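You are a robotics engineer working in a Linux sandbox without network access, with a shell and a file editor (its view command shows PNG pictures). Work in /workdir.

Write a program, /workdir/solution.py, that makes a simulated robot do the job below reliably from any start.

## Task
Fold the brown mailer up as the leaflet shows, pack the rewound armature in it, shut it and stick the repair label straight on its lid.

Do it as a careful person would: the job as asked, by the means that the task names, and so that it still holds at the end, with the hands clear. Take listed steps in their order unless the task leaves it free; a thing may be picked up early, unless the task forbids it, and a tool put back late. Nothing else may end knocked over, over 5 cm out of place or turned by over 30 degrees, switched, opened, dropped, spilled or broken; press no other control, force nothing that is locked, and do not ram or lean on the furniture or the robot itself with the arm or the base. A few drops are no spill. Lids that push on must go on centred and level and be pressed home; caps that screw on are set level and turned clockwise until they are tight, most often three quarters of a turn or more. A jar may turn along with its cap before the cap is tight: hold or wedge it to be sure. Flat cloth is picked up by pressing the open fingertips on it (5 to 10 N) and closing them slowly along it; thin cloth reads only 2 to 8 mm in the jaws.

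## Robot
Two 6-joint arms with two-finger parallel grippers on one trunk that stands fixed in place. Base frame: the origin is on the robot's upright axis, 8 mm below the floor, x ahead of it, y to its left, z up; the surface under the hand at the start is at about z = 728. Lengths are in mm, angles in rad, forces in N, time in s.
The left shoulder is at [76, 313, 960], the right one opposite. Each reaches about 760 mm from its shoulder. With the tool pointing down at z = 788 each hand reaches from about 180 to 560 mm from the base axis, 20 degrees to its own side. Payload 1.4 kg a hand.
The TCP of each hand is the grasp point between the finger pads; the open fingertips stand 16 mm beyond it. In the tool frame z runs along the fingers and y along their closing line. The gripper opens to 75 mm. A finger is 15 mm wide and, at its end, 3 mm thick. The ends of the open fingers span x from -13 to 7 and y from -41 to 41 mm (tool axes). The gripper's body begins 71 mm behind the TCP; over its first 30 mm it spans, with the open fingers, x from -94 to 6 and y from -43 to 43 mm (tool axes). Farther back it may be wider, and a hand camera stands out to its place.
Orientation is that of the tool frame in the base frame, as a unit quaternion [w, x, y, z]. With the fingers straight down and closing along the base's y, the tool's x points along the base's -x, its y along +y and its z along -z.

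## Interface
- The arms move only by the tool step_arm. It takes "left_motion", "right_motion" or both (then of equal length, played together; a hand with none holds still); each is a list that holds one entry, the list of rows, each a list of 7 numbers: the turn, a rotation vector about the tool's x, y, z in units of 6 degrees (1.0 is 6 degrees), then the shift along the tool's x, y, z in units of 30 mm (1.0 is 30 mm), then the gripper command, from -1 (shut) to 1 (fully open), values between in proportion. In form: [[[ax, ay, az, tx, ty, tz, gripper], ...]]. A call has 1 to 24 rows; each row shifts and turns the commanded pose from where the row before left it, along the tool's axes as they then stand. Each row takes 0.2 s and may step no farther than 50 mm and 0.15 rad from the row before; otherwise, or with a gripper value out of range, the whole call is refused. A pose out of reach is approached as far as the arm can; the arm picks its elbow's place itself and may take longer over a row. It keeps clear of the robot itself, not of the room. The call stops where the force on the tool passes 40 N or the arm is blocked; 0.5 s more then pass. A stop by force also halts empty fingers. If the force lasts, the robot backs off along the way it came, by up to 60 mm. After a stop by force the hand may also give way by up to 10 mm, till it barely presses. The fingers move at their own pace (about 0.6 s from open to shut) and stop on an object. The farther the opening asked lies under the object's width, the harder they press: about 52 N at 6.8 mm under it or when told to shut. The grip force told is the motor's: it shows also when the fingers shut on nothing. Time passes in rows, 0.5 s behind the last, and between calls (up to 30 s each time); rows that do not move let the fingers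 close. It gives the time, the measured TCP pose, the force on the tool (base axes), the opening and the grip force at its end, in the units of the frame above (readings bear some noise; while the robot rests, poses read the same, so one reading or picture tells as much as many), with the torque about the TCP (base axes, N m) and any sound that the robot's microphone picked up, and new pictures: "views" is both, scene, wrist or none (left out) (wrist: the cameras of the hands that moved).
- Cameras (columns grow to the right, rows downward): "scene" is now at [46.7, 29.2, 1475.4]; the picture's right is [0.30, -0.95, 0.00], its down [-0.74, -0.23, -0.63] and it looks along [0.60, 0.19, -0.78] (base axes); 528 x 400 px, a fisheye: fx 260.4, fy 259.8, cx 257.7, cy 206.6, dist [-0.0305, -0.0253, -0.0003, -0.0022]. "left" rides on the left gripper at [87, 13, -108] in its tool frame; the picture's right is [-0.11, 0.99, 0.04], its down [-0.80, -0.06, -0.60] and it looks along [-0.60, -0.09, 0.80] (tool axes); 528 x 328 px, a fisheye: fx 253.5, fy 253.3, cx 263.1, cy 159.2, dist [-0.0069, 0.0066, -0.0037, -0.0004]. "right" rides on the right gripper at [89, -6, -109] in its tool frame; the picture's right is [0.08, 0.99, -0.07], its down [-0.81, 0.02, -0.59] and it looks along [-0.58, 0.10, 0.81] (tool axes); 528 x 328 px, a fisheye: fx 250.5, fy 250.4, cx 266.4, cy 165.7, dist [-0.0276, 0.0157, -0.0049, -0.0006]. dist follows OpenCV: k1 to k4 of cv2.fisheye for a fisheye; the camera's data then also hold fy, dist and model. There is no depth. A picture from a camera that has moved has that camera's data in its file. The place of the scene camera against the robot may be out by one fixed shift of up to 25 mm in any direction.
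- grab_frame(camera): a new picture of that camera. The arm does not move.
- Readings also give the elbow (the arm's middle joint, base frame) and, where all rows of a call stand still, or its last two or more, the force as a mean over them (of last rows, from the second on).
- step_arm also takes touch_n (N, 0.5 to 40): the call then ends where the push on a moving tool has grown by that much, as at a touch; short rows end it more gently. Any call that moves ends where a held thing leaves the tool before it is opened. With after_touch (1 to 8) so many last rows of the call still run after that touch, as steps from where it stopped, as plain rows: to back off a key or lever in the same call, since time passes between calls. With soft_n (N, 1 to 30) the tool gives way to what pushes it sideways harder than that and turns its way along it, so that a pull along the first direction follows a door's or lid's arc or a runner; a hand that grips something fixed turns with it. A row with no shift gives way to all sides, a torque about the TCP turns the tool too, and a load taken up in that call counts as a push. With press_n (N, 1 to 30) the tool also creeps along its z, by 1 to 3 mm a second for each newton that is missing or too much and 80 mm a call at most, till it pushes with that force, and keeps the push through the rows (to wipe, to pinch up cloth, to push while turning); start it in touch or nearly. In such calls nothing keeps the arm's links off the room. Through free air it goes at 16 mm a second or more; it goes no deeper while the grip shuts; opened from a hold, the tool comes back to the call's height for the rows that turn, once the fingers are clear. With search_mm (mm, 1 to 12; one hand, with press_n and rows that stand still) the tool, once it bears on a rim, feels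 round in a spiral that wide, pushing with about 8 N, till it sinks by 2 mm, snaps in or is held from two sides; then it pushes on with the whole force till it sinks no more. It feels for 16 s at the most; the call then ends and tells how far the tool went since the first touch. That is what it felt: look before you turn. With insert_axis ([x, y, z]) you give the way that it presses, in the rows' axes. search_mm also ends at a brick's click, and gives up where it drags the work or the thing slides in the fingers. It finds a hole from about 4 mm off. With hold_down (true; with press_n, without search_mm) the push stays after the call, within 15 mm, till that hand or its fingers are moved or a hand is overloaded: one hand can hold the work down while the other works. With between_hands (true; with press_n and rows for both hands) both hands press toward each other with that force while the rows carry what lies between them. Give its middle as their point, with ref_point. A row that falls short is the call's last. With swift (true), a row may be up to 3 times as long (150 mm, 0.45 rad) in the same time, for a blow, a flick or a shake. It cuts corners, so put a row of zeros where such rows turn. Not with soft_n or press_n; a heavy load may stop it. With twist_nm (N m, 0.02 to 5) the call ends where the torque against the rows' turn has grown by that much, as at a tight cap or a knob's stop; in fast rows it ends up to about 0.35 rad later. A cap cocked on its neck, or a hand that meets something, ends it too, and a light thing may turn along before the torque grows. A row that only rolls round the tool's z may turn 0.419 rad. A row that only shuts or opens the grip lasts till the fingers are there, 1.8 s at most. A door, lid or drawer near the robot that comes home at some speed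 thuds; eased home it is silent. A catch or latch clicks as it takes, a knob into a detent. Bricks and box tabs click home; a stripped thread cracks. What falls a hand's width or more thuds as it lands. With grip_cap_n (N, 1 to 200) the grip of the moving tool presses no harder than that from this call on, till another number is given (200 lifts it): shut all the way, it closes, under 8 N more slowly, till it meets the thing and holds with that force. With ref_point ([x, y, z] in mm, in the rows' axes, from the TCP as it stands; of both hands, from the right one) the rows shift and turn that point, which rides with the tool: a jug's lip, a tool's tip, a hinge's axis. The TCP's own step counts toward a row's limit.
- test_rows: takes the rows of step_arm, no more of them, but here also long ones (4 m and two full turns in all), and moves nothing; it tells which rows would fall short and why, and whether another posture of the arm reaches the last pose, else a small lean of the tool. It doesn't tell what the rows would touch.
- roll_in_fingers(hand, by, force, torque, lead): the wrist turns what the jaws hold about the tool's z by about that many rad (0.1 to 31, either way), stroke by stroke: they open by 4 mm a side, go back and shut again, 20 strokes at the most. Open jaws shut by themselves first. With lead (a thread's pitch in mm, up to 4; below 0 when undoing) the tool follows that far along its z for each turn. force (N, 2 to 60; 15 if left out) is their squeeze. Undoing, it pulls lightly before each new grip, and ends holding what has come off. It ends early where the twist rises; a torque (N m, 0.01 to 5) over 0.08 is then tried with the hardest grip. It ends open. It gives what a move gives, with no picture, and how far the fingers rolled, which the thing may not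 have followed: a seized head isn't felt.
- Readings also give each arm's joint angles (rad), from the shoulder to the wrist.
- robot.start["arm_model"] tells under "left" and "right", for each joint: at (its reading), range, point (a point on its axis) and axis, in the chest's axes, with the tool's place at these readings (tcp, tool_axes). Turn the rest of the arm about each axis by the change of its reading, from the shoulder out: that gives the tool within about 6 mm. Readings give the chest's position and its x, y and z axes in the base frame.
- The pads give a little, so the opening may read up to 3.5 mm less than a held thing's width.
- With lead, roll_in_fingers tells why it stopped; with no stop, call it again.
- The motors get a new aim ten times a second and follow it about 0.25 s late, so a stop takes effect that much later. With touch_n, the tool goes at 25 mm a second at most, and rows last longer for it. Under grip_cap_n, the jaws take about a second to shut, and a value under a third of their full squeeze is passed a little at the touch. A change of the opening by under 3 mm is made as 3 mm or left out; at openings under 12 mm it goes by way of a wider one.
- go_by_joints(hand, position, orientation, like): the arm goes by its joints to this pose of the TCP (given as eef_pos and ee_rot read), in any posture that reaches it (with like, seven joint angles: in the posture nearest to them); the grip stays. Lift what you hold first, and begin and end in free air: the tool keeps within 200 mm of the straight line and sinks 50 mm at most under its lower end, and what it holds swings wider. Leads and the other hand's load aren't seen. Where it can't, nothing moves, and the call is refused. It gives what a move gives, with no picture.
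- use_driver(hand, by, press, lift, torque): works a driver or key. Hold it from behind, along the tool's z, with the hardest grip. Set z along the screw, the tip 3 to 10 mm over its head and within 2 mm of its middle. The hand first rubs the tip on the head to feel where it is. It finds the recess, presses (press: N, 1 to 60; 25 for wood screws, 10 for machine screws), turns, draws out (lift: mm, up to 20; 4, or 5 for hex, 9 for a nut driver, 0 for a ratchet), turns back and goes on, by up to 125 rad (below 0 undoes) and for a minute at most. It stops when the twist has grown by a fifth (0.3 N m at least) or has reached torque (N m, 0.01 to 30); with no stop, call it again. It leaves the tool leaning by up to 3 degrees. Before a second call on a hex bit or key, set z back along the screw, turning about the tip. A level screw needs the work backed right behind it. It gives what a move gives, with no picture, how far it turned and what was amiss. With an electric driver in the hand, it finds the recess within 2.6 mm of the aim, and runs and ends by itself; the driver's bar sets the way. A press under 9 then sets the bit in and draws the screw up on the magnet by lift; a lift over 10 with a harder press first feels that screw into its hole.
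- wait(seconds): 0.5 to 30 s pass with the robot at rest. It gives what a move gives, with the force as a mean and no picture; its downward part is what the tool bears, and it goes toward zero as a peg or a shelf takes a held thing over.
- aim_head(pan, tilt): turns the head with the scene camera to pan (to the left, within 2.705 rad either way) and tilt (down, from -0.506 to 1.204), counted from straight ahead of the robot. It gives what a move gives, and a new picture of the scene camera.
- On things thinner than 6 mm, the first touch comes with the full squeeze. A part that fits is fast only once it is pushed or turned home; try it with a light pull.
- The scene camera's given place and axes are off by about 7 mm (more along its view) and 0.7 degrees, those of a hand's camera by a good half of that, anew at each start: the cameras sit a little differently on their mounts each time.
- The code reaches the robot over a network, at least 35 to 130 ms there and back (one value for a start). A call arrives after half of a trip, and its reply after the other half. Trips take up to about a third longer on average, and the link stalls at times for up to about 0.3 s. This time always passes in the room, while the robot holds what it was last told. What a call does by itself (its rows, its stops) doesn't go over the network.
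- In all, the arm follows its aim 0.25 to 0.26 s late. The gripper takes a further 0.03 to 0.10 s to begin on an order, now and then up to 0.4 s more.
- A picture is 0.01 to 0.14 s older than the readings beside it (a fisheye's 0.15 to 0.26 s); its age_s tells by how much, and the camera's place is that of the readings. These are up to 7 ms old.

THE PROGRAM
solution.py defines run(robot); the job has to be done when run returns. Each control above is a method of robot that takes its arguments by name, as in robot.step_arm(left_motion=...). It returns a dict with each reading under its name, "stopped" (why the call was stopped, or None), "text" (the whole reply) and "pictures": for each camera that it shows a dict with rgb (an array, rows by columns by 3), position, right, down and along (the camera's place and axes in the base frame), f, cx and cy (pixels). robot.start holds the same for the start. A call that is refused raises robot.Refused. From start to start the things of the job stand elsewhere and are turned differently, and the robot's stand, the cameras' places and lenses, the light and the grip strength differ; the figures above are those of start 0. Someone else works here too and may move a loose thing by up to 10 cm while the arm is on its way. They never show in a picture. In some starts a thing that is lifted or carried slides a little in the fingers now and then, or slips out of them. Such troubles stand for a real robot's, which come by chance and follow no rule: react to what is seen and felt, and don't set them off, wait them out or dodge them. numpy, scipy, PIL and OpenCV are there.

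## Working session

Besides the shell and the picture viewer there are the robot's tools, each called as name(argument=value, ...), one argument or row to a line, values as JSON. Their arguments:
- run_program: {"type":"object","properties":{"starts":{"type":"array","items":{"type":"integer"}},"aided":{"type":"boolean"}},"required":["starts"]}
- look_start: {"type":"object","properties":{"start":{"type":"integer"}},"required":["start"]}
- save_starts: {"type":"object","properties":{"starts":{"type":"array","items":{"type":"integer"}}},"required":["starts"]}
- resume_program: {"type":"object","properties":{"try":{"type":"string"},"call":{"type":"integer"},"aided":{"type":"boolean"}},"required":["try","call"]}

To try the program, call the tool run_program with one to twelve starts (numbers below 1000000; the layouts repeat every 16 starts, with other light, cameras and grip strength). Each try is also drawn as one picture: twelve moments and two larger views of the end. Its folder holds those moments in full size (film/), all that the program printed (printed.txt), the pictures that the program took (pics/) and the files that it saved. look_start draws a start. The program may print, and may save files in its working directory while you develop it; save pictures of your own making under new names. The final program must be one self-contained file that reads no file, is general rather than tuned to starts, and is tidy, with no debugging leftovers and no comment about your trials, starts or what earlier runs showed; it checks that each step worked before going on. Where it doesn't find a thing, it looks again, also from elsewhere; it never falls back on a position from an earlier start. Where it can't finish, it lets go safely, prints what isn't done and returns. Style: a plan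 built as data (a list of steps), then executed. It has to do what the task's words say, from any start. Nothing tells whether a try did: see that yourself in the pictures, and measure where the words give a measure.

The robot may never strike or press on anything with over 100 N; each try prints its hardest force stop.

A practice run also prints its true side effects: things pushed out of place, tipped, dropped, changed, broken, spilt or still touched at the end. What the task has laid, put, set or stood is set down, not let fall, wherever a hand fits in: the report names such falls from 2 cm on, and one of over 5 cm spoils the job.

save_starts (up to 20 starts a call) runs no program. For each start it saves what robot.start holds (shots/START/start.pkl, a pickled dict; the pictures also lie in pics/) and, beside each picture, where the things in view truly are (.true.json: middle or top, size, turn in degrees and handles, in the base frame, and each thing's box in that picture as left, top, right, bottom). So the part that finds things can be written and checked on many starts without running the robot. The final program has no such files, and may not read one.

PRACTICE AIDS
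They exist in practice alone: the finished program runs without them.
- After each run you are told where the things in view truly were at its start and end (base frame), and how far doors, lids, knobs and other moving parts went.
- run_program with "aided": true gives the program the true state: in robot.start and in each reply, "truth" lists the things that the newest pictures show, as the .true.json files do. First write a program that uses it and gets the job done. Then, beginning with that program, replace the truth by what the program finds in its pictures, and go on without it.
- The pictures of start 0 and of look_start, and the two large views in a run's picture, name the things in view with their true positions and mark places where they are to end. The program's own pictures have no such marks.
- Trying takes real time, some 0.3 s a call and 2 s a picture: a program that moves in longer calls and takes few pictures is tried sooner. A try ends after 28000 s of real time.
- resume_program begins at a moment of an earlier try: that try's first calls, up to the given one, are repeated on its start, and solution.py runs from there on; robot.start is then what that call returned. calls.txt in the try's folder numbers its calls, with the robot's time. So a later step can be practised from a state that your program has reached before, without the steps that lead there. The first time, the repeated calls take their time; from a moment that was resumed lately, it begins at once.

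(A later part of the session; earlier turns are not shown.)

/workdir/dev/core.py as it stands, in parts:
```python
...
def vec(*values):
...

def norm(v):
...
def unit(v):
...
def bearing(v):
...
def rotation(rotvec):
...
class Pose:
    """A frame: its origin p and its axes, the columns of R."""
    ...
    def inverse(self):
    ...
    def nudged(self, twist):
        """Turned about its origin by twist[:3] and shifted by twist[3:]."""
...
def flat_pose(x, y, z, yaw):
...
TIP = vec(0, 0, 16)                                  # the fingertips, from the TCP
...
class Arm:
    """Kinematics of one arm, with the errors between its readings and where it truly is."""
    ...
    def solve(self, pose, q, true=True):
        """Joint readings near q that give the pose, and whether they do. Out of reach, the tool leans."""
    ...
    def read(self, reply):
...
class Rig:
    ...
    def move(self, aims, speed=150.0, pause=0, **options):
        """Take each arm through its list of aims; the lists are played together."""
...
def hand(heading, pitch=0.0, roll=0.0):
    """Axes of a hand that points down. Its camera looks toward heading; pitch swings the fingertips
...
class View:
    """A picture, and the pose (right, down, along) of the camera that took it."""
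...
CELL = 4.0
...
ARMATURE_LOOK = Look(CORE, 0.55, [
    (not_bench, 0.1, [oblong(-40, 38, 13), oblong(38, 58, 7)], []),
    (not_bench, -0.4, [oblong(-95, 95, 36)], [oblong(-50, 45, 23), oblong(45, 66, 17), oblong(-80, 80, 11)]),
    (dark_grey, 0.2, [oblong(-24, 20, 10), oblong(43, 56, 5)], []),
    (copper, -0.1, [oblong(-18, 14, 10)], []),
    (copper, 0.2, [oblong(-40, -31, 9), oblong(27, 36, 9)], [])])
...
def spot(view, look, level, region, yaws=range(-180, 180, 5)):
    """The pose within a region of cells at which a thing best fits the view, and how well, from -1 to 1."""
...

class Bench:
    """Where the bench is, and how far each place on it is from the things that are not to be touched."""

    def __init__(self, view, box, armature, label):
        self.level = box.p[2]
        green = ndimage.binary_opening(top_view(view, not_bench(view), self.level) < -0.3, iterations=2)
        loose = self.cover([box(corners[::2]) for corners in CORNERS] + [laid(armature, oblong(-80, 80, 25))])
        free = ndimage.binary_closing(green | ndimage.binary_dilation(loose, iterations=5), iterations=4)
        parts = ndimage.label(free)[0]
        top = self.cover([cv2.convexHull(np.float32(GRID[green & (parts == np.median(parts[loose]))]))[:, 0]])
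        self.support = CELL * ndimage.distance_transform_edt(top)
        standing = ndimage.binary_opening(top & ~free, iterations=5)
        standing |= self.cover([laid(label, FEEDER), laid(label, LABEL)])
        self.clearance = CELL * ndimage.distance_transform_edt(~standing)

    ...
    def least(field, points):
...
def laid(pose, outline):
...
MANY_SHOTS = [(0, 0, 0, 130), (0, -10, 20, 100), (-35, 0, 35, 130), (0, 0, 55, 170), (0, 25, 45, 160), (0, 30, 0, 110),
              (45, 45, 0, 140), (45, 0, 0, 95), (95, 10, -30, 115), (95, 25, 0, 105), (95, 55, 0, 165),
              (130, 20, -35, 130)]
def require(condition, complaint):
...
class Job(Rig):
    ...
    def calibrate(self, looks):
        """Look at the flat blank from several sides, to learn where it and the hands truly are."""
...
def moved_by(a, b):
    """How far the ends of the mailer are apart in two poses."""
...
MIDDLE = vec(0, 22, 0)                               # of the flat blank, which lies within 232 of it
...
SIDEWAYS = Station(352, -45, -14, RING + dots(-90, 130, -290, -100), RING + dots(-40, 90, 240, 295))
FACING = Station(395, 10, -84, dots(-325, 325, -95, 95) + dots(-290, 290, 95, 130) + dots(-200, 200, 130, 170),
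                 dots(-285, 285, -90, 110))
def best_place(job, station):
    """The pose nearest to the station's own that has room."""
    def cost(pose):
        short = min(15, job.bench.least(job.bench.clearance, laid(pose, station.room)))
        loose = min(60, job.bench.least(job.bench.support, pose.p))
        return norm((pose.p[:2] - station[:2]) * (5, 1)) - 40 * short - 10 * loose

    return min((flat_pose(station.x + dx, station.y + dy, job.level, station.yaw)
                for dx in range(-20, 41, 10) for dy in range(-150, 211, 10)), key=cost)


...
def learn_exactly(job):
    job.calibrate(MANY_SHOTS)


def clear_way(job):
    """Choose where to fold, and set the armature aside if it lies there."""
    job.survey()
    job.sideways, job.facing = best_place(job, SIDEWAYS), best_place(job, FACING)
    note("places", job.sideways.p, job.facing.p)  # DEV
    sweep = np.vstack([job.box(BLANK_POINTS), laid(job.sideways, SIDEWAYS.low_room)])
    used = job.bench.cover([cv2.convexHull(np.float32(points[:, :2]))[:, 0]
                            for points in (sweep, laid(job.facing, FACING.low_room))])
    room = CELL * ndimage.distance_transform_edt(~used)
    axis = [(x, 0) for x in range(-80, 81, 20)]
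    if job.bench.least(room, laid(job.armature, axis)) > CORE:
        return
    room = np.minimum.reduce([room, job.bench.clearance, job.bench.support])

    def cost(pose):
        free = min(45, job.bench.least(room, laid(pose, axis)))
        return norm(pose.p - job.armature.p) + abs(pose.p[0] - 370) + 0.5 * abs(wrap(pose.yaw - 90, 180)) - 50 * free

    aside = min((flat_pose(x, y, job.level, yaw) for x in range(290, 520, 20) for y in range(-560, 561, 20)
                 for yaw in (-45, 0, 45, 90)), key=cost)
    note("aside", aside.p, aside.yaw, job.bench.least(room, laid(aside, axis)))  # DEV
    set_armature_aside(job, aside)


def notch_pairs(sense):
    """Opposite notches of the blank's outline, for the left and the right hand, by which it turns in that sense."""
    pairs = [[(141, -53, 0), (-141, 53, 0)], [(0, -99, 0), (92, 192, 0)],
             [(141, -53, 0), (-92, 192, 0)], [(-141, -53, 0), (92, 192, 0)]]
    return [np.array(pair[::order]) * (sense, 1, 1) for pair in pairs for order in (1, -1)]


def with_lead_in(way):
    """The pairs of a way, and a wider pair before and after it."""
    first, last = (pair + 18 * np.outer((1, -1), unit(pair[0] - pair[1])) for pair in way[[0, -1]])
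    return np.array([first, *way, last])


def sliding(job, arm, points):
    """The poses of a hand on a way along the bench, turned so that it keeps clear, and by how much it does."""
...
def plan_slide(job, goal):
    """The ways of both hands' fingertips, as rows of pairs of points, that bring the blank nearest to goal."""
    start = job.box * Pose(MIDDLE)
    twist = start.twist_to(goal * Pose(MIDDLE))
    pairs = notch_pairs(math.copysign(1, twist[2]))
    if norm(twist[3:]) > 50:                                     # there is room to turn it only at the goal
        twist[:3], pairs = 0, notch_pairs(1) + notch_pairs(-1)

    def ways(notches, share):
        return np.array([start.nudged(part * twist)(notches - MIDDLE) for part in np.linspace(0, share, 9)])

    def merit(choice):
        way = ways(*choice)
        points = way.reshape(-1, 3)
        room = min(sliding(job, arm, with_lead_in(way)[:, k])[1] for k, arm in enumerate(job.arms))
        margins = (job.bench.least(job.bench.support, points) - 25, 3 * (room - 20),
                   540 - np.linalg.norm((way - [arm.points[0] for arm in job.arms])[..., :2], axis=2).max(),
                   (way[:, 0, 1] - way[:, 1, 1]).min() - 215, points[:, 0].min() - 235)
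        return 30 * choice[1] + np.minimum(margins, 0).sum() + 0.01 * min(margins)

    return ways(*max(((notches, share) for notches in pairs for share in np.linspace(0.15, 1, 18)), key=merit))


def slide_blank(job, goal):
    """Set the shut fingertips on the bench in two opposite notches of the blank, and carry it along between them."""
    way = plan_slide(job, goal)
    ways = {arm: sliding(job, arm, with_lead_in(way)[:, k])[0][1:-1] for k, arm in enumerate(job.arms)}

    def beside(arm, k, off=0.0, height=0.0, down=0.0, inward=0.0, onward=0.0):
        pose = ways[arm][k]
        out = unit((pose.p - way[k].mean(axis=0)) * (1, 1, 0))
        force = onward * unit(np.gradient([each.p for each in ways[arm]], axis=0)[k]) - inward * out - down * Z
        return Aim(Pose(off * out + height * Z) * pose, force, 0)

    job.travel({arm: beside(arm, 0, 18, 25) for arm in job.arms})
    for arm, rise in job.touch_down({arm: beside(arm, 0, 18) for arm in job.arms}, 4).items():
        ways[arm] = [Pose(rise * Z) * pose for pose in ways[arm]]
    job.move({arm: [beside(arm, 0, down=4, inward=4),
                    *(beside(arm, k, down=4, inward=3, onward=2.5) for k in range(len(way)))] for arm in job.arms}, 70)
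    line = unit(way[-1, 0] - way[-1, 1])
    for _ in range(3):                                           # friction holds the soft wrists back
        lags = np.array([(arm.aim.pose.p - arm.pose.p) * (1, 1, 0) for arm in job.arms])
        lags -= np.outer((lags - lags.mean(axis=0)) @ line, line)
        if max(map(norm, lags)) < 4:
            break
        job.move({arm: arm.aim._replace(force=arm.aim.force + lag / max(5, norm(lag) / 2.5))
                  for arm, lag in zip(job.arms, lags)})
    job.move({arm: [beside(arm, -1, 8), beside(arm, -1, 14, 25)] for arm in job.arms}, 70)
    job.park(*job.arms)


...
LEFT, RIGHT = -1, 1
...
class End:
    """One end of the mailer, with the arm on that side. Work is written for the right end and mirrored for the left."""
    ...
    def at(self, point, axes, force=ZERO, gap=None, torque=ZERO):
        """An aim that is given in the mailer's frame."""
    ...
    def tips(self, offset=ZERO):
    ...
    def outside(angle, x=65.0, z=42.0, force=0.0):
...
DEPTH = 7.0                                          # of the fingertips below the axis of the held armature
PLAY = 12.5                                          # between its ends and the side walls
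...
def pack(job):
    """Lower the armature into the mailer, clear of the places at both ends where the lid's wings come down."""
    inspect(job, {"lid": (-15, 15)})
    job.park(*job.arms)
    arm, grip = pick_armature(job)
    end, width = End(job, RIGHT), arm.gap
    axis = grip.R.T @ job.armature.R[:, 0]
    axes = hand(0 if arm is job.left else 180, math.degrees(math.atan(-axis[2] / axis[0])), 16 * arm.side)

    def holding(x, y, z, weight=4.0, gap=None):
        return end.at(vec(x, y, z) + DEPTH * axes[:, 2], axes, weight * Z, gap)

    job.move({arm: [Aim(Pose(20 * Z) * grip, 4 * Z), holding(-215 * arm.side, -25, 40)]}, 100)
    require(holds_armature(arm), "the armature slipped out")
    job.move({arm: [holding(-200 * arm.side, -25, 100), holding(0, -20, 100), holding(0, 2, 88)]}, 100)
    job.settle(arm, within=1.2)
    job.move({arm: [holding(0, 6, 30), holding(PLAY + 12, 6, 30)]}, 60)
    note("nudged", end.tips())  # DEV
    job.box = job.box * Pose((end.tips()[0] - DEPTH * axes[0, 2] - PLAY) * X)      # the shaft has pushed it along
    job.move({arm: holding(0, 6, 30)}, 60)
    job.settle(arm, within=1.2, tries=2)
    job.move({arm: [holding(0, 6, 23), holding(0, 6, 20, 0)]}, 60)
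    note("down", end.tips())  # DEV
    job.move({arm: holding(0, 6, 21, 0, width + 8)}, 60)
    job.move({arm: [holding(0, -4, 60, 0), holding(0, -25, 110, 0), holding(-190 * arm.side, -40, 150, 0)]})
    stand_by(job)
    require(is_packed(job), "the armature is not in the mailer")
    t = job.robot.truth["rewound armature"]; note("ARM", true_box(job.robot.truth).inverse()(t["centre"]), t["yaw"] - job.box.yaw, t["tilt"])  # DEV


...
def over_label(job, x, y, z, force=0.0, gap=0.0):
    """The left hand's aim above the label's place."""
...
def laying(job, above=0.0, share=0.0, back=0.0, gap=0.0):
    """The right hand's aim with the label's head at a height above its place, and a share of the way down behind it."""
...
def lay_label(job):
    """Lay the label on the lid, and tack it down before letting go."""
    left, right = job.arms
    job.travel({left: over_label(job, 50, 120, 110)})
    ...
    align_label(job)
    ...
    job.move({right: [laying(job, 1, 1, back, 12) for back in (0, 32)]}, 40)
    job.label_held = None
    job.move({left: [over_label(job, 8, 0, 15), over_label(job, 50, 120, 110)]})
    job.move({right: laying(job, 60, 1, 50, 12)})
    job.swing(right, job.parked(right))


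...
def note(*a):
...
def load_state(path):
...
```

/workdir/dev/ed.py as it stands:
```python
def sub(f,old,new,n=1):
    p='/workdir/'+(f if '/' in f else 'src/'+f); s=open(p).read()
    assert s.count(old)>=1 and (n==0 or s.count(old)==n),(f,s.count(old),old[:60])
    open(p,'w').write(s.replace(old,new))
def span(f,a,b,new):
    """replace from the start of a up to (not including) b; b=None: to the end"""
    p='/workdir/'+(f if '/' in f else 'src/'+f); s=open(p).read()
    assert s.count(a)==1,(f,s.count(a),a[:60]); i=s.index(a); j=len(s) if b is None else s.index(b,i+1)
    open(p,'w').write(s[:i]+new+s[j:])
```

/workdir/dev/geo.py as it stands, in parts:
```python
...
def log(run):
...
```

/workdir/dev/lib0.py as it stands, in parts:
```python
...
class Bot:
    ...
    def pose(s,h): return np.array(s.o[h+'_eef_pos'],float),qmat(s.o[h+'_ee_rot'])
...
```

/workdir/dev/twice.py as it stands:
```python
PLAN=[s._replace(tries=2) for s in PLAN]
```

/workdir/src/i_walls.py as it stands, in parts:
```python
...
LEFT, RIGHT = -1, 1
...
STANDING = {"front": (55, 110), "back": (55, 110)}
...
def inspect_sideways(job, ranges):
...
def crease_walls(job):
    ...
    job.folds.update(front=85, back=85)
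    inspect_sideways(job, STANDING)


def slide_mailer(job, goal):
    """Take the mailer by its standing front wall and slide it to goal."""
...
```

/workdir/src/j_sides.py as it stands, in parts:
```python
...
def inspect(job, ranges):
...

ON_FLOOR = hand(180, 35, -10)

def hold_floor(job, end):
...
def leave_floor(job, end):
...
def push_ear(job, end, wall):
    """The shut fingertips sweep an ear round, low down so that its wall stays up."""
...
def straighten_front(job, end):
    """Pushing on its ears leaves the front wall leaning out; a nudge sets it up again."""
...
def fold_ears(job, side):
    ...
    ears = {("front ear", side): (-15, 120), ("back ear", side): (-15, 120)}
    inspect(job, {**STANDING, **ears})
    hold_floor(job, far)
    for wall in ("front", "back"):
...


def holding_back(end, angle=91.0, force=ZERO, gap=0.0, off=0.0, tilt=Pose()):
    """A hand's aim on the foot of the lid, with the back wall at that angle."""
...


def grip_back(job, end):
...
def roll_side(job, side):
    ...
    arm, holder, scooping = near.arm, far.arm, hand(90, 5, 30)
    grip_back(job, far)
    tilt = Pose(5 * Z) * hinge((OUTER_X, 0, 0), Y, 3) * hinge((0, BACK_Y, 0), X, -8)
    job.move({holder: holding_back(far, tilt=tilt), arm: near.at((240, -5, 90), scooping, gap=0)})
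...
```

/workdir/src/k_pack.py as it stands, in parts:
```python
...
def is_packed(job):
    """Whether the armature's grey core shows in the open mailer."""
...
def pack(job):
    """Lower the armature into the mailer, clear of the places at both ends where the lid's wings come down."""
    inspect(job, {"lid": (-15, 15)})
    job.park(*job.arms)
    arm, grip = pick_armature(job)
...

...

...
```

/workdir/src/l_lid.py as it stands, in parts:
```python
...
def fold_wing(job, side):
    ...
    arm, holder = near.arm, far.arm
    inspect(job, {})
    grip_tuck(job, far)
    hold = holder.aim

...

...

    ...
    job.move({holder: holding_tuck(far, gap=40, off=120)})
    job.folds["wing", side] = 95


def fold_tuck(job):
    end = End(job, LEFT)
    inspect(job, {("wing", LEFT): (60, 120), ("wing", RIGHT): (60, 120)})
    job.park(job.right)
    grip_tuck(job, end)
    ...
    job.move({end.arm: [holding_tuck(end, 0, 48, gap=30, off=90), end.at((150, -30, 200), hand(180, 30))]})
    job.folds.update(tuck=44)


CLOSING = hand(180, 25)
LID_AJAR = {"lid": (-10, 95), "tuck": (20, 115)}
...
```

View /workdir/tmp/m.png

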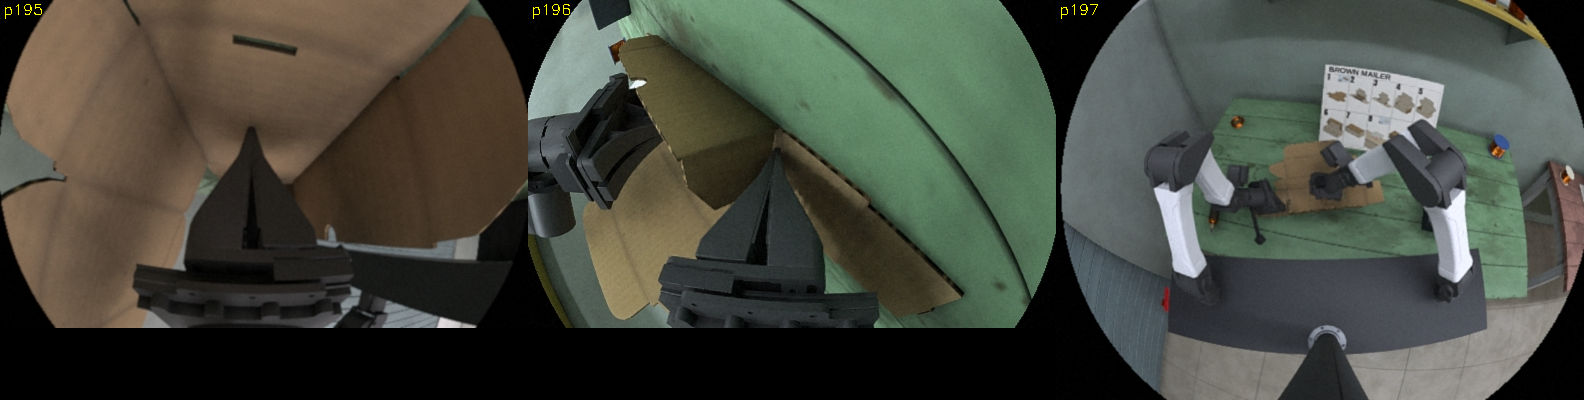

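```bash
cd /workdir && cat > dev/lag.py <<'E'
# lag.py RUN [FROM TO] : command minus reading per joint (deg) at the end of each call
import sys,glob; sys.path.insert(0,'/workdir/dev')
from core import *
from geo import log
np.set_printoptions(precision=2,suppress=True,linewidth=200)
def lags(r,last):
    L=log(r); arms=[Arm(n,L[0][2]) for n in ('left','right')]; out=[]
    for i,(nm,kw,o,tag) in enumerate(L[:last+1]):
        if nm not in('step_arm','go_by_joints','wait'): continue
        for a in arms:
            a.read(o)
            if nm=='go_by_joints' and kw['hand']==a.name:
                w,*v=kw['orientation']; a.command=Pose(kw['position'],rotation(unit(v)*2*math.atan2(norm(v),w)))*Pose(TIP)
            if a.name+'_motion' in kw or nm=='wait':
                for row in kw.get(a.name+'_motion',[[]])[0]: a.command=a.command*Pose(-TIP)*Pose(30*vec(*row[3:6]),rotation(np.radians(6)*vec(*row[:3])))*Pose(TIP)
                out.append((i,a.name[0],np.degrees(a.solve(a.command,a.q,true=False)[0]-a.q),np.degrees(a.q),o[a.name+'_force'],a.reading((100,0,-141))))
    return out
if __name__=='__main__':
    if len(sys.argv)>2:
        for i,n,d,q,F,c in lags(sys.argv[1],int(sys.argv[3])):
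            if i>=int(sys.argv[2]): print(i,n,d,q.round(),F,c.round())
    else:
        for r in sorted(glob.glob(f'/workdir/runs/{sys.argv[1]}*')):
            o=lags(r.split('/')[-1],28); print(r.split('/')[-1],*[np.sqrt(np.mean([x[2]**2 for x in o if x[1]==n],axis=0)) for n in 'lr'])
E
python3 dev/lag.py 105; python3 dev/lag.py 105_start8 185 200;  python3 dev/lag.py 105_start6 178 185
```

```text
105_start10 [0.19 0.33 0.23 0.3  0.28 0.24] [0.28 0.37 0.58 0.52 0.13 0.19]
105_start15 [0.13 0.39 0.27 0.16 0.22 0.2 ] [0.19 0.47 0.48 0.42 0.2  0.18]
105_start2 [0.28 0.35 0.44 0.44 0.36 0.38] [0.23 0.58 0.58 0.43 0.23 0.37]
105_start3 [0.11 0.44 0.43 0.44 0.24 0.24] [0.06 0.41 0.42 0.4  0.21 0.27]
105_start6 [0.08 0.33 0.25 0.29 0.19 0.25] [0.2  0.48 0.79 0.39 0.34 0.35]
105_start8 [0.26 0.47 0.5  0.45 0.16 0.38] [0.16 0.39 0.34 0.35 0.28 0.12]
185 l [-0.14  0.17 -0.12  0.33 -0.12 -0.33] [ -0.  14. 113.  51.  55. -87.] [3.2, 0.0, -0.4] [375. 396. 925.]
185 r [ 0.1   0.39 -0.21  0.23 -0.39 -0.55] [ 12.  28.  93.  58.  57. -79.] [-8.8, 0.4, -0.3] [ 433. -317.  932.]
189 r [ 0.26 -0.05  0.43 -0.81  0.43  0.3 ] [ 26.  23. 115.  24.  61. -66.] [-1.5, -2.5, 0.8] [ 400. -238.  878.]
190 r [-0.    0.57 -0.09 -0.05  0.41  0.09] [ 37.  42. 107.   7.  65. -55.] [0.0, -0.8, 1.8] [ 405. -152.  797.]
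191 r [-0.12  6.72  2.97  6.06  3.32  0.2 ] [ 37.  43. 107.   6.  66. -55.] [-2.1, -2.8, 23.7] [ 405. -151.  789.]
192 l [ 0.05  0.53 -0.23  0.1   0.15  0.2 ] [  1.  36. 144. -13.  47.  22.] [-1.8, 0.2, 1.2] [180. 230. 833.]
193 l [ 4.04  1.93 -0.7  -0.7  -2.71  1.68] [ 11.  39. 141. -34.  54.  35.] [-2.7, 20.8, 12.7] [220. 178. 804.]
194 l [ 4.    1.9  -0.7  -0.66 -2.74  1.64] [ 11.  39. 141. -34.  54.  35.] [-0.9, 18.8, 11.4] [220. 178. 803.]
194 r [0.33 6.72 3.06 5.81 2.82 0.28] [ 37.  43. 107.   6.  67. -55.] [-2.5, -6.3, 23.8] [ 406. -155.  790.]
198 l [-1.63 -2.17 -0.85  2.7  -2.4   0.53] [ -3.  24. 137.  -2.  47.  14.] [2.9, -9.6, -17.5] [229. 254. 864.]
199 l [ 0.36  1.1  -1.43 -4.58  2.27  1.14] [ -1.  46. 125. -23.  49.  26.] [-7.1, 1.9, 6.7] [294. 230. 791.]
200 l [ 0.63  0.53 -0.1   1.26 -0.62  0.37] [ 12.  43. 135. -48.  62.  40.] [-4.5, 2.6, 5.5] [281. 148. 782.]
178 r [0.11 4.87 2.84 5.23 3.15 0.33] [ 36.  43. 113.   3.  65. -55.] [-1.2, -1.3, 17.0] [ 384. -178.  775.]
179 l [ 0.09  0.03  0.11 -0.2   0.19  0.68] [  5.  39. 140.  -4.  47.  26.] [-0.6, 1.0, 3.4] [183. 215. 849.]
180 l [ 0.35  0.36  0.04  1.29 -0.81 -0.06] [ 18.  42. 142. -39.  54.  40.] [2.7, 1.7, 0.6] [200. 151. 802.]
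181 l [ 0.36  0.37  0.01  1.31 -0.8  -0.05] [ 18.  42. 142. -39.  54.  40.] [1.8, 1.1, 0.5] [200. 151. 802.]
181 r [0.11 4.86 2.79 5.35 3.31 0.45] [ 36.  43. 113.   3.  65. -55.] [-0.2, 0.2, 17.5] [ 384. -177.  774.]
185 l [-0.35 -0.21 -0.64  0.94 -0.28 -0.63] [ -1.  21. 141.  -4.  46.  20.] [-0.2, -1.1, -3.8] [212. 239. 877.]
```

```bash
cd /workdir && head -8 runs/105_start8/out.txt | cut -c1-330; grep -h -o "calib[^#]*#[0-9]* 4:[^(]*" runs/10[35]*/out.txt;  grep -o "bench [^|]*" runs/10[35]*/out.txt; python3 dev/show.py 105_start8 9 214 222
```

```text
search [0.96, 0.89, 0.94] | #5 0:wake (323, -43, -96) err 3,-26,-1 | 
calib 8 0.8 | #25 1:learn_roughly frame [-12.3 0.4 5. ] (323, -43, -96) | 
search [0.96, 0.89, 0.94] | places [352. 5. 721.5] [395. 40. 721.5] | aside [350. 380. 721.5] 0.0 48.0 | armature [332. 260. 721.5] -40.0 0.79 | #41 2:clear_way (323, -43, -96) | 
336 -43 -95 | 340 31 -95 | 351 28 -20 | 354 -3 -12 | #67 3:turn_sideways (339, -3, -13) err -3,-0,0 | 
calib 23 1.3 | #119 4:learn_exactly frame [-4.5 0.9 -1.4] (339, -3, -13) | 
 look |  .free tilt 5 B=5 | bench 0.9 [-0.1 0.3 0.8] | #151 5:raise_front (338, -2, -13) err -1,2,0 B=20 F=48 | 
 .under err -1,2,0 F=143 Lfe=-15 Rfe=-15 |  .both err -1,2,0 B=136 Lfe=-19 Rfe=-19 |  .down err -1,2,0 B=147 F=89 Lbe=-25 Lfe=-7 Rbe=-25 |  look err 1,2,-0 B=87 F=86 Lbe=-11(0) Rbe=-11(0) Rfe=-7(0) | #176 6:crease_walls (336, -6, -14) err 1,2,-0 | 
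#184 7:turn_to_face (393, 31, -84) err 10,1,0 B=82 | 
calib 22 1.0 | UNR _watch:2189r(16, 1, '3') #125 4:learn_exactly frame [4.7 -4. 3.3] 
calib 22 1.3 | UNR _watch:2189r(14, 1, '3') #135 4:learn_exactly frame [0.7 -0.7 -6. ] 
calib 24 1.6 | UNR _watch:2189r(10, 1, '3') #116 4:learn_exactly frame [7.7 -5.6 -2.8] 
calib 21 0.9 | #135 4:learn_exactly frame [1.9 -1.3 0.4] 
calib 24 1.1 | UNR _watch:2189r(11, 1, '3') #131 4:learn_exactly frame [4.1 0. 2.5] 
calib 24 1.3 | #108 4:learn_exactly frame [-10.2 -2.7 3.5] 
calib 23 1.1 | #153 4:learn_exactly frame [-2.4 4.5 1.4] 
calib 24 1.5 | #116 4:learn_exactly frame [7.8 -4.7 -3.2] 
calib 24 1.1 | #125 4:learn_exactly frame [4. -0.4 2.7] 
calib 24 1.1 | #104 4:learn_exactly frame [-16.6 2.3 -2.9] 
calib 23 1.3 | #119 4:learn_exactly frame [-4.5 0.9 -1.4] 
runs/103_start0/out.txt:bench 0.9 [0.9 1. -0.1] 
runs/103_start15/out.txt:bench 0.1 [1.2 0.3 0.6] 
runs/103_start2/out.txt:bench 0.6 [-0.9 0.3 -0.7] 
runs/103_start3/out.txt:bench 0.6 [1.6 0.7 0.7] 
runs/103_start7/out.txt:bench 1.1 [1.3 0.8 0.4] 
runs/105_start15/out.txt:bench -0.5 [-0.3 0.1 -0.3] 
runs/105_start3/out.txt:bench 1.0 [0.4 0.3 1.7] 
runs/105_start6/out.txt:bench 0.5 [0.1 1.1 1.8] 
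runs/105_start8/out.txt:bench 0.9 [-0.1 0.3 0.8] 
214 l 3 p -196 9 151 gap 75.0 q -2 47 63 83 57 -114 F -11 -1 -2 
214 r 3 p 194 9 151 gap 75.0 q 19 15 113 35 62 -50 F -4 -2 0 
215 scene; 216 left; 217 right; 218 l 4 p -96 -20 100 gap 0.0 q 10 28 107 38 54 -97 F 8 0 -1 
219 l 6 p -14 -4 20 gap 0.0 q 23 40 109 15 57 -82 F 0 0 1 
220 l 9 p -14 -6 11 gap 0.0 q 23 42 109 15 57 -81 F -1 2 22 
221 r 18 p 145 -86 14 gap 0.0 q 26 38 147 -40 64 59 F 1 -1 1 
222 r 16 p 78 -32 13 gap 0.0 q 30 45 130 -37 70 60 F -1 -6 4 
```

```bash
cd /workdir && cat > tmp/e.py <<'E'
import sys; sys.path.insert(0,'dev')
from ed import *
sub('k_pack.py','''    end, width = End(job, RIGHT), arm.gap''','''    at, width = End(job, RIGHT).at, arm.gap''')
sub('k_pack.py','return end.at(vec(x, y, z) + DEPTH','return at(vec(x, y, z) + DEPTH')
sub('k_pack.py','''    note("nudged", end.tips())  # DEV
    job.box = job.box * Pose((end.tips()[0] - DEPTH * axes[0, 2] - PLAY) * X)      # the shaft has pushed it along
''','''    reached = job.box.inverse()(arm.pose(-DEPTH * Z))
    note("nudged", reached)  # DEV
    job.box = job.box * Pose((reached[0] - PLAY) * X)            # the shaft has pushed it along
''')
sub('k_pack.py','note("down", end.tips())','note("down", job.box.inverse()(arm.pose(-DEPTH * Z)))')
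sub('m_label.py','''    job.label_held = None
    job.move({left: [over_label(job, 8, 0, 15), over_label(job, 50, 120, 110)]})
    job.move({right: laying(job, 60, 1, 50, 12)})
''','''    away, job.label_held = laying(job, 60, 1, 50, 12), None
    job.move({left: [over_label(job, 8, 0, 15), over_label(job, 50, 120, 110)]})
    job.move({right: away})
''')
sub('h_place.py','''    job.calibrate(MANY_SHOTS)
''','''    job.calibrate(MANY_SHOTS)
    job.facing.p[2] = job.level
''')
sub('f_things.py','''        self.support = CELL * ndimage.distance_transform_edt(top)''','''        self.support = depth_within(top)''')
sub('f_things.py','''CELL * ndimage.distance_transform_edt(~standing)''','''depth_within(~standing)''')
sub('f_things.py','''class Bench:''','''def depth_within(region):
    """For each cell how far inside the region it lies; less than 0 outside."""
    return CELL * (ndimage.distance_transform_edt(region) - ndimage.distance_transform_edt(~region))


class Bench:''')
sub('h_place.py','CELL * ndimage.distance_transform_edt(~used)','depth_within(~used)')
sub('h_place.py','for dx in range(-20, 41, 10)','for dx in range(-30, 41, 10)')
span('h_place.py','def notch_pairs(','def with_lead_in(','''def opposite_pairs(sense):
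    """Opposite points beside the blank, for the left and the right hand, by which it can be turned in that sense.
    Notches are worth more than straight edges."""
    notches = [[(141, -53, 0), (-141, 53, 0)], [(0, -99, 0), (92, 192, 0)],
               [(141, -53, 0), (-92, 192, 0)], [(-141, -53, 0), (92, 192, 0)]]
    edges = [[(141, 158, 0), (-141, 158, 0)], [(141, 58, 0), (-141, 53, 0)],
             [(45, -109, 0), (45, 252, 0)], [(-45, -109, 0), (-45, 252, 0)]]
    return [(np.array(pair[::order]) * (sense, 1, 1), 6 * (pair in notches))
            for pair in notches + edges for order in (1, -1)]


''')
span('h_place.py','    pairs = notch_pairs(math','def slide_blank(','''    pairs = opposite_pairs(math.copysign(1, twist[2]))
    if norm(twist[3:]) > 50:                                     # there is room to turn it only at the goal
        twist[:3], pairs = 0, opposite_pairs(1) + opposite_pairs(-1)

    def merit(way, worth):
        points = with_lead_in(way).reshape(-1, 3)
        room = min(sliding(job, arm, points[k::2])[1] for k, arm in enumerate(job.arms))
        margins = (3 * (job.bench.least(job.bench.support, points) - 20), 3 * (room - 20),
                   540 - np.linalg.norm((way - [arm.points[0] for arm in job.arms])[..., :2], axis=2).max(),
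                   (way[:, 0, 1] - way[:, 1, 1]).min() - 215, way[..., 0].min() - 235)
        return worth + np.minimum(margins, 0).sum() + 0.01 * min(margins)

    choices = [(np.array([start.nudged(part * twist)(pair - MIDDLE) for part in np.linspace(0, share, 9)]),
                worth + 30 * share) for pair, worth in pairs for share in np.linspace(0.15, 1, 18)]
    return max(choices, key=lambda choice: merit(*choice))[0]


''')
E
python3 tmp/e.py && ./mk.sh 99 "" "" dev/twice.py; cat > dev/slidesim.py <<'E'
# ideal execution of the slide planner from each run's state
import sys,glob,time; sys.path.insert(0,'/workdir/dev')
from core import *
from geo import log
np.set_printoptions(precision=0)
for r in sys.argv[1:]:
    L=log(r); job,n=load_state(sorted(glob.glob(f'/workdir/runs/{r}*/state3.pkl'),key=len)[0])
    i=[i for i in range(n) if L[i][0]=='grab_frame' and L[i][1]['camera']=='scene'][-1]
    view=View(L[i][2]['pictures']['scene']); view.pose=job.head*view.told
    job.bench=Bench(view,job.box,spot(view,ARMATURE_LOOK,job.level,job.within_reach)[0],job.label); B=job.bench
    job.sideways,job.facing=best_place(job,SIDEWAYS),best_place(job,FACING); t=time.time()
    print(r,job.sideways.p[:2],int(B.least(B.clearance,laid(job.sideways,SIDEWAYS.room))),job.facing.p[:2],int(B.least(B.clearance,laid(job.facing,FACING.room))),end=': ')
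    for k in range(10):
        if moved_by(job.box,job.sideways)<10: break
        w=plan_slide(job,job.sideways); f=lambda p:flat_pose(*p.mean(0),bearing(p[0]-p[1])); pts=with_lead_in(w).reshape(-1,3)
        pair=job.box.inverse()(w[0])[:,:2].ravel(); job.box=f(w[-1])*f(w[0]).inverse()*job.box
        print(pair[1::2],int(job.box.yaw),f's{B.least(B.support,pts):.0f} r{min(sliding(job,a,pts[k::2])[1] for k,a in enumerate(job.arms)):.0f} d{(w[:,0,1]-w[:,1,1]).min():.0f}',end='; ')
    print(int(time.time()-t))
E
python3 dev/slidesim.py 105_start2 105_start10 105_start3 105_start15 105_start6 105_start8 103_start0 | tr -s ' '
```

```text
105_start2 [342. 55.] 16 [375. 190.] 16: [-53. 53.] -117 s32 r39 d299; [53. 58.] -60 s31 r42 d243; [192. -53.] -13 s30 r29 d294; 3
105_start10 [322. 115.] 11 [365. 140.] 14: [-99. 192.] 173 s55 r59 d280; [-53. 192.] -100 s48 r23 d219; [ 53. -53.] -39 s56 r37 d259; [192. -53.] -14 s110 r61 d294; 4
105_start3 [322. 75.] 12 [375. 100.] 21: [-53. 53.] 110 s179 r45 d301; [ 53. -53.] 29 s62 r63 d228; [ 252. -109.] -13 s87 r42 d314; 2
105_start15 [352. 75.] 18 [395. 220.] 15: [ 53. -53.] -77 s48 r47 d298; [192. -53.] -13 s41 r23 d281; 2
105_start6 [352. -35.] 15 [395. 10.] 21: [192. -53.] 26 s22 r50 d323; [192. -99.] 26 s116 r86 d302; [ 252. -109.] -14 s61 r54 d324; 3
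105_start8 [352. 5.] 22 [395. 40.] 20: [-53. 53.] -95 s92 r60 d291; [ 53. -53.] -26 s32 r39 d220; [192. -53.] -13 s98 r77 d294; 3
103_start0 [342. 105.] 17 [385. 130.] 15: [ 53. -53.] 29 s78 r73 d231; [ 252. -109.] -13 s37 r83 d315; 1
```

```bash
cd /workdir && cat > tmp/e.py <<'E'
import sys; sys.path.insert(0,'dev')
from ed import *
sub('j_sides.py','''ON_FLOOR = hand(180''','''def make_ready(job, ranges):
    """Look at the open mailer, and slide it back to its place if it has strayed."""
    inspect(job, ranges)
    if moved_by(job.box, job.facing) > 50:
        slide_mailer(job, job.facing)
        inspect(job, ranges)


ON_FLOOR = hand(180''')
span('j_sides.py','    inspect(job, {**STANDING, **ears})\n    hold_floor','def holding_back(','''    make_ready(job, {**STANDING, **ears})
    hold_floor(job, far)
    for wall in ("front", "back"):
        if job.folds[wall + " ear", side] < 40:
            push_ear(job, near, wall)
    straighten_front(job, near)
    leave_floor(job, far)
    job.folds.update(dict.fromkeys(ears, 90))
    inspect(job, {**STANDING, **ears})
    require(all(job.folds[ear] > 40 for ear in ears), "an ear did not stay in")


''')
sub('j_sides.py','''    grip_back(job, far)
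    tilt''','''    make_ready(job, STANDING)
    grip_back(job, far)
    tilt''')
sub('k_pack.py','''    inspect(job, {"lid": (-15, 15)})
    job.park''','''    make_ready(job, {})
    if is_packed(job):
        return
    job.park''')
sub('l_lid.py','''    inspect(job, {})
    grip_tuck''','''    make_ready(job, {})
    grip_tuck''')
sub('l_lid.py','''    job.folds["wing", side] = 95
''','''    job.folds["wing", side] = 92
    inspect(job, {("wing", side): (0, 120)})
    require(job.folds["wing", side] > 55, "the wing did not stay in")
''')
sub('l_lid.py','''    inspect(job, {("wing", LEFT): (60, 120), ("wing", RIGHT): (60, 120)})
''','''    make_ready(job, {})
''')
sub('l_lid.py','''    job.folds.update(tuck=44)
''','''    job.folds.update(tuck=44)
    inspect(job, {"lid": (-10, 20), "tuck": (0, 90)})
    require(job.folds["tuck"] > 25, "the tuck flap did not stay bent")
''')
sub('i_walls.py','''    inspect_sideways(job, STANDING)
''','''    inspect_sideways(job, {"front": (30, 110), "back": (15, 110)})
    require(min(job.folds["front"], job.folds["back"]) > 68, "a wall did not stay up")
''')
E
python3 tmp/e.py && ./mk.sh 99 "" "" dev/twice.py
```

```text
(no output)
```

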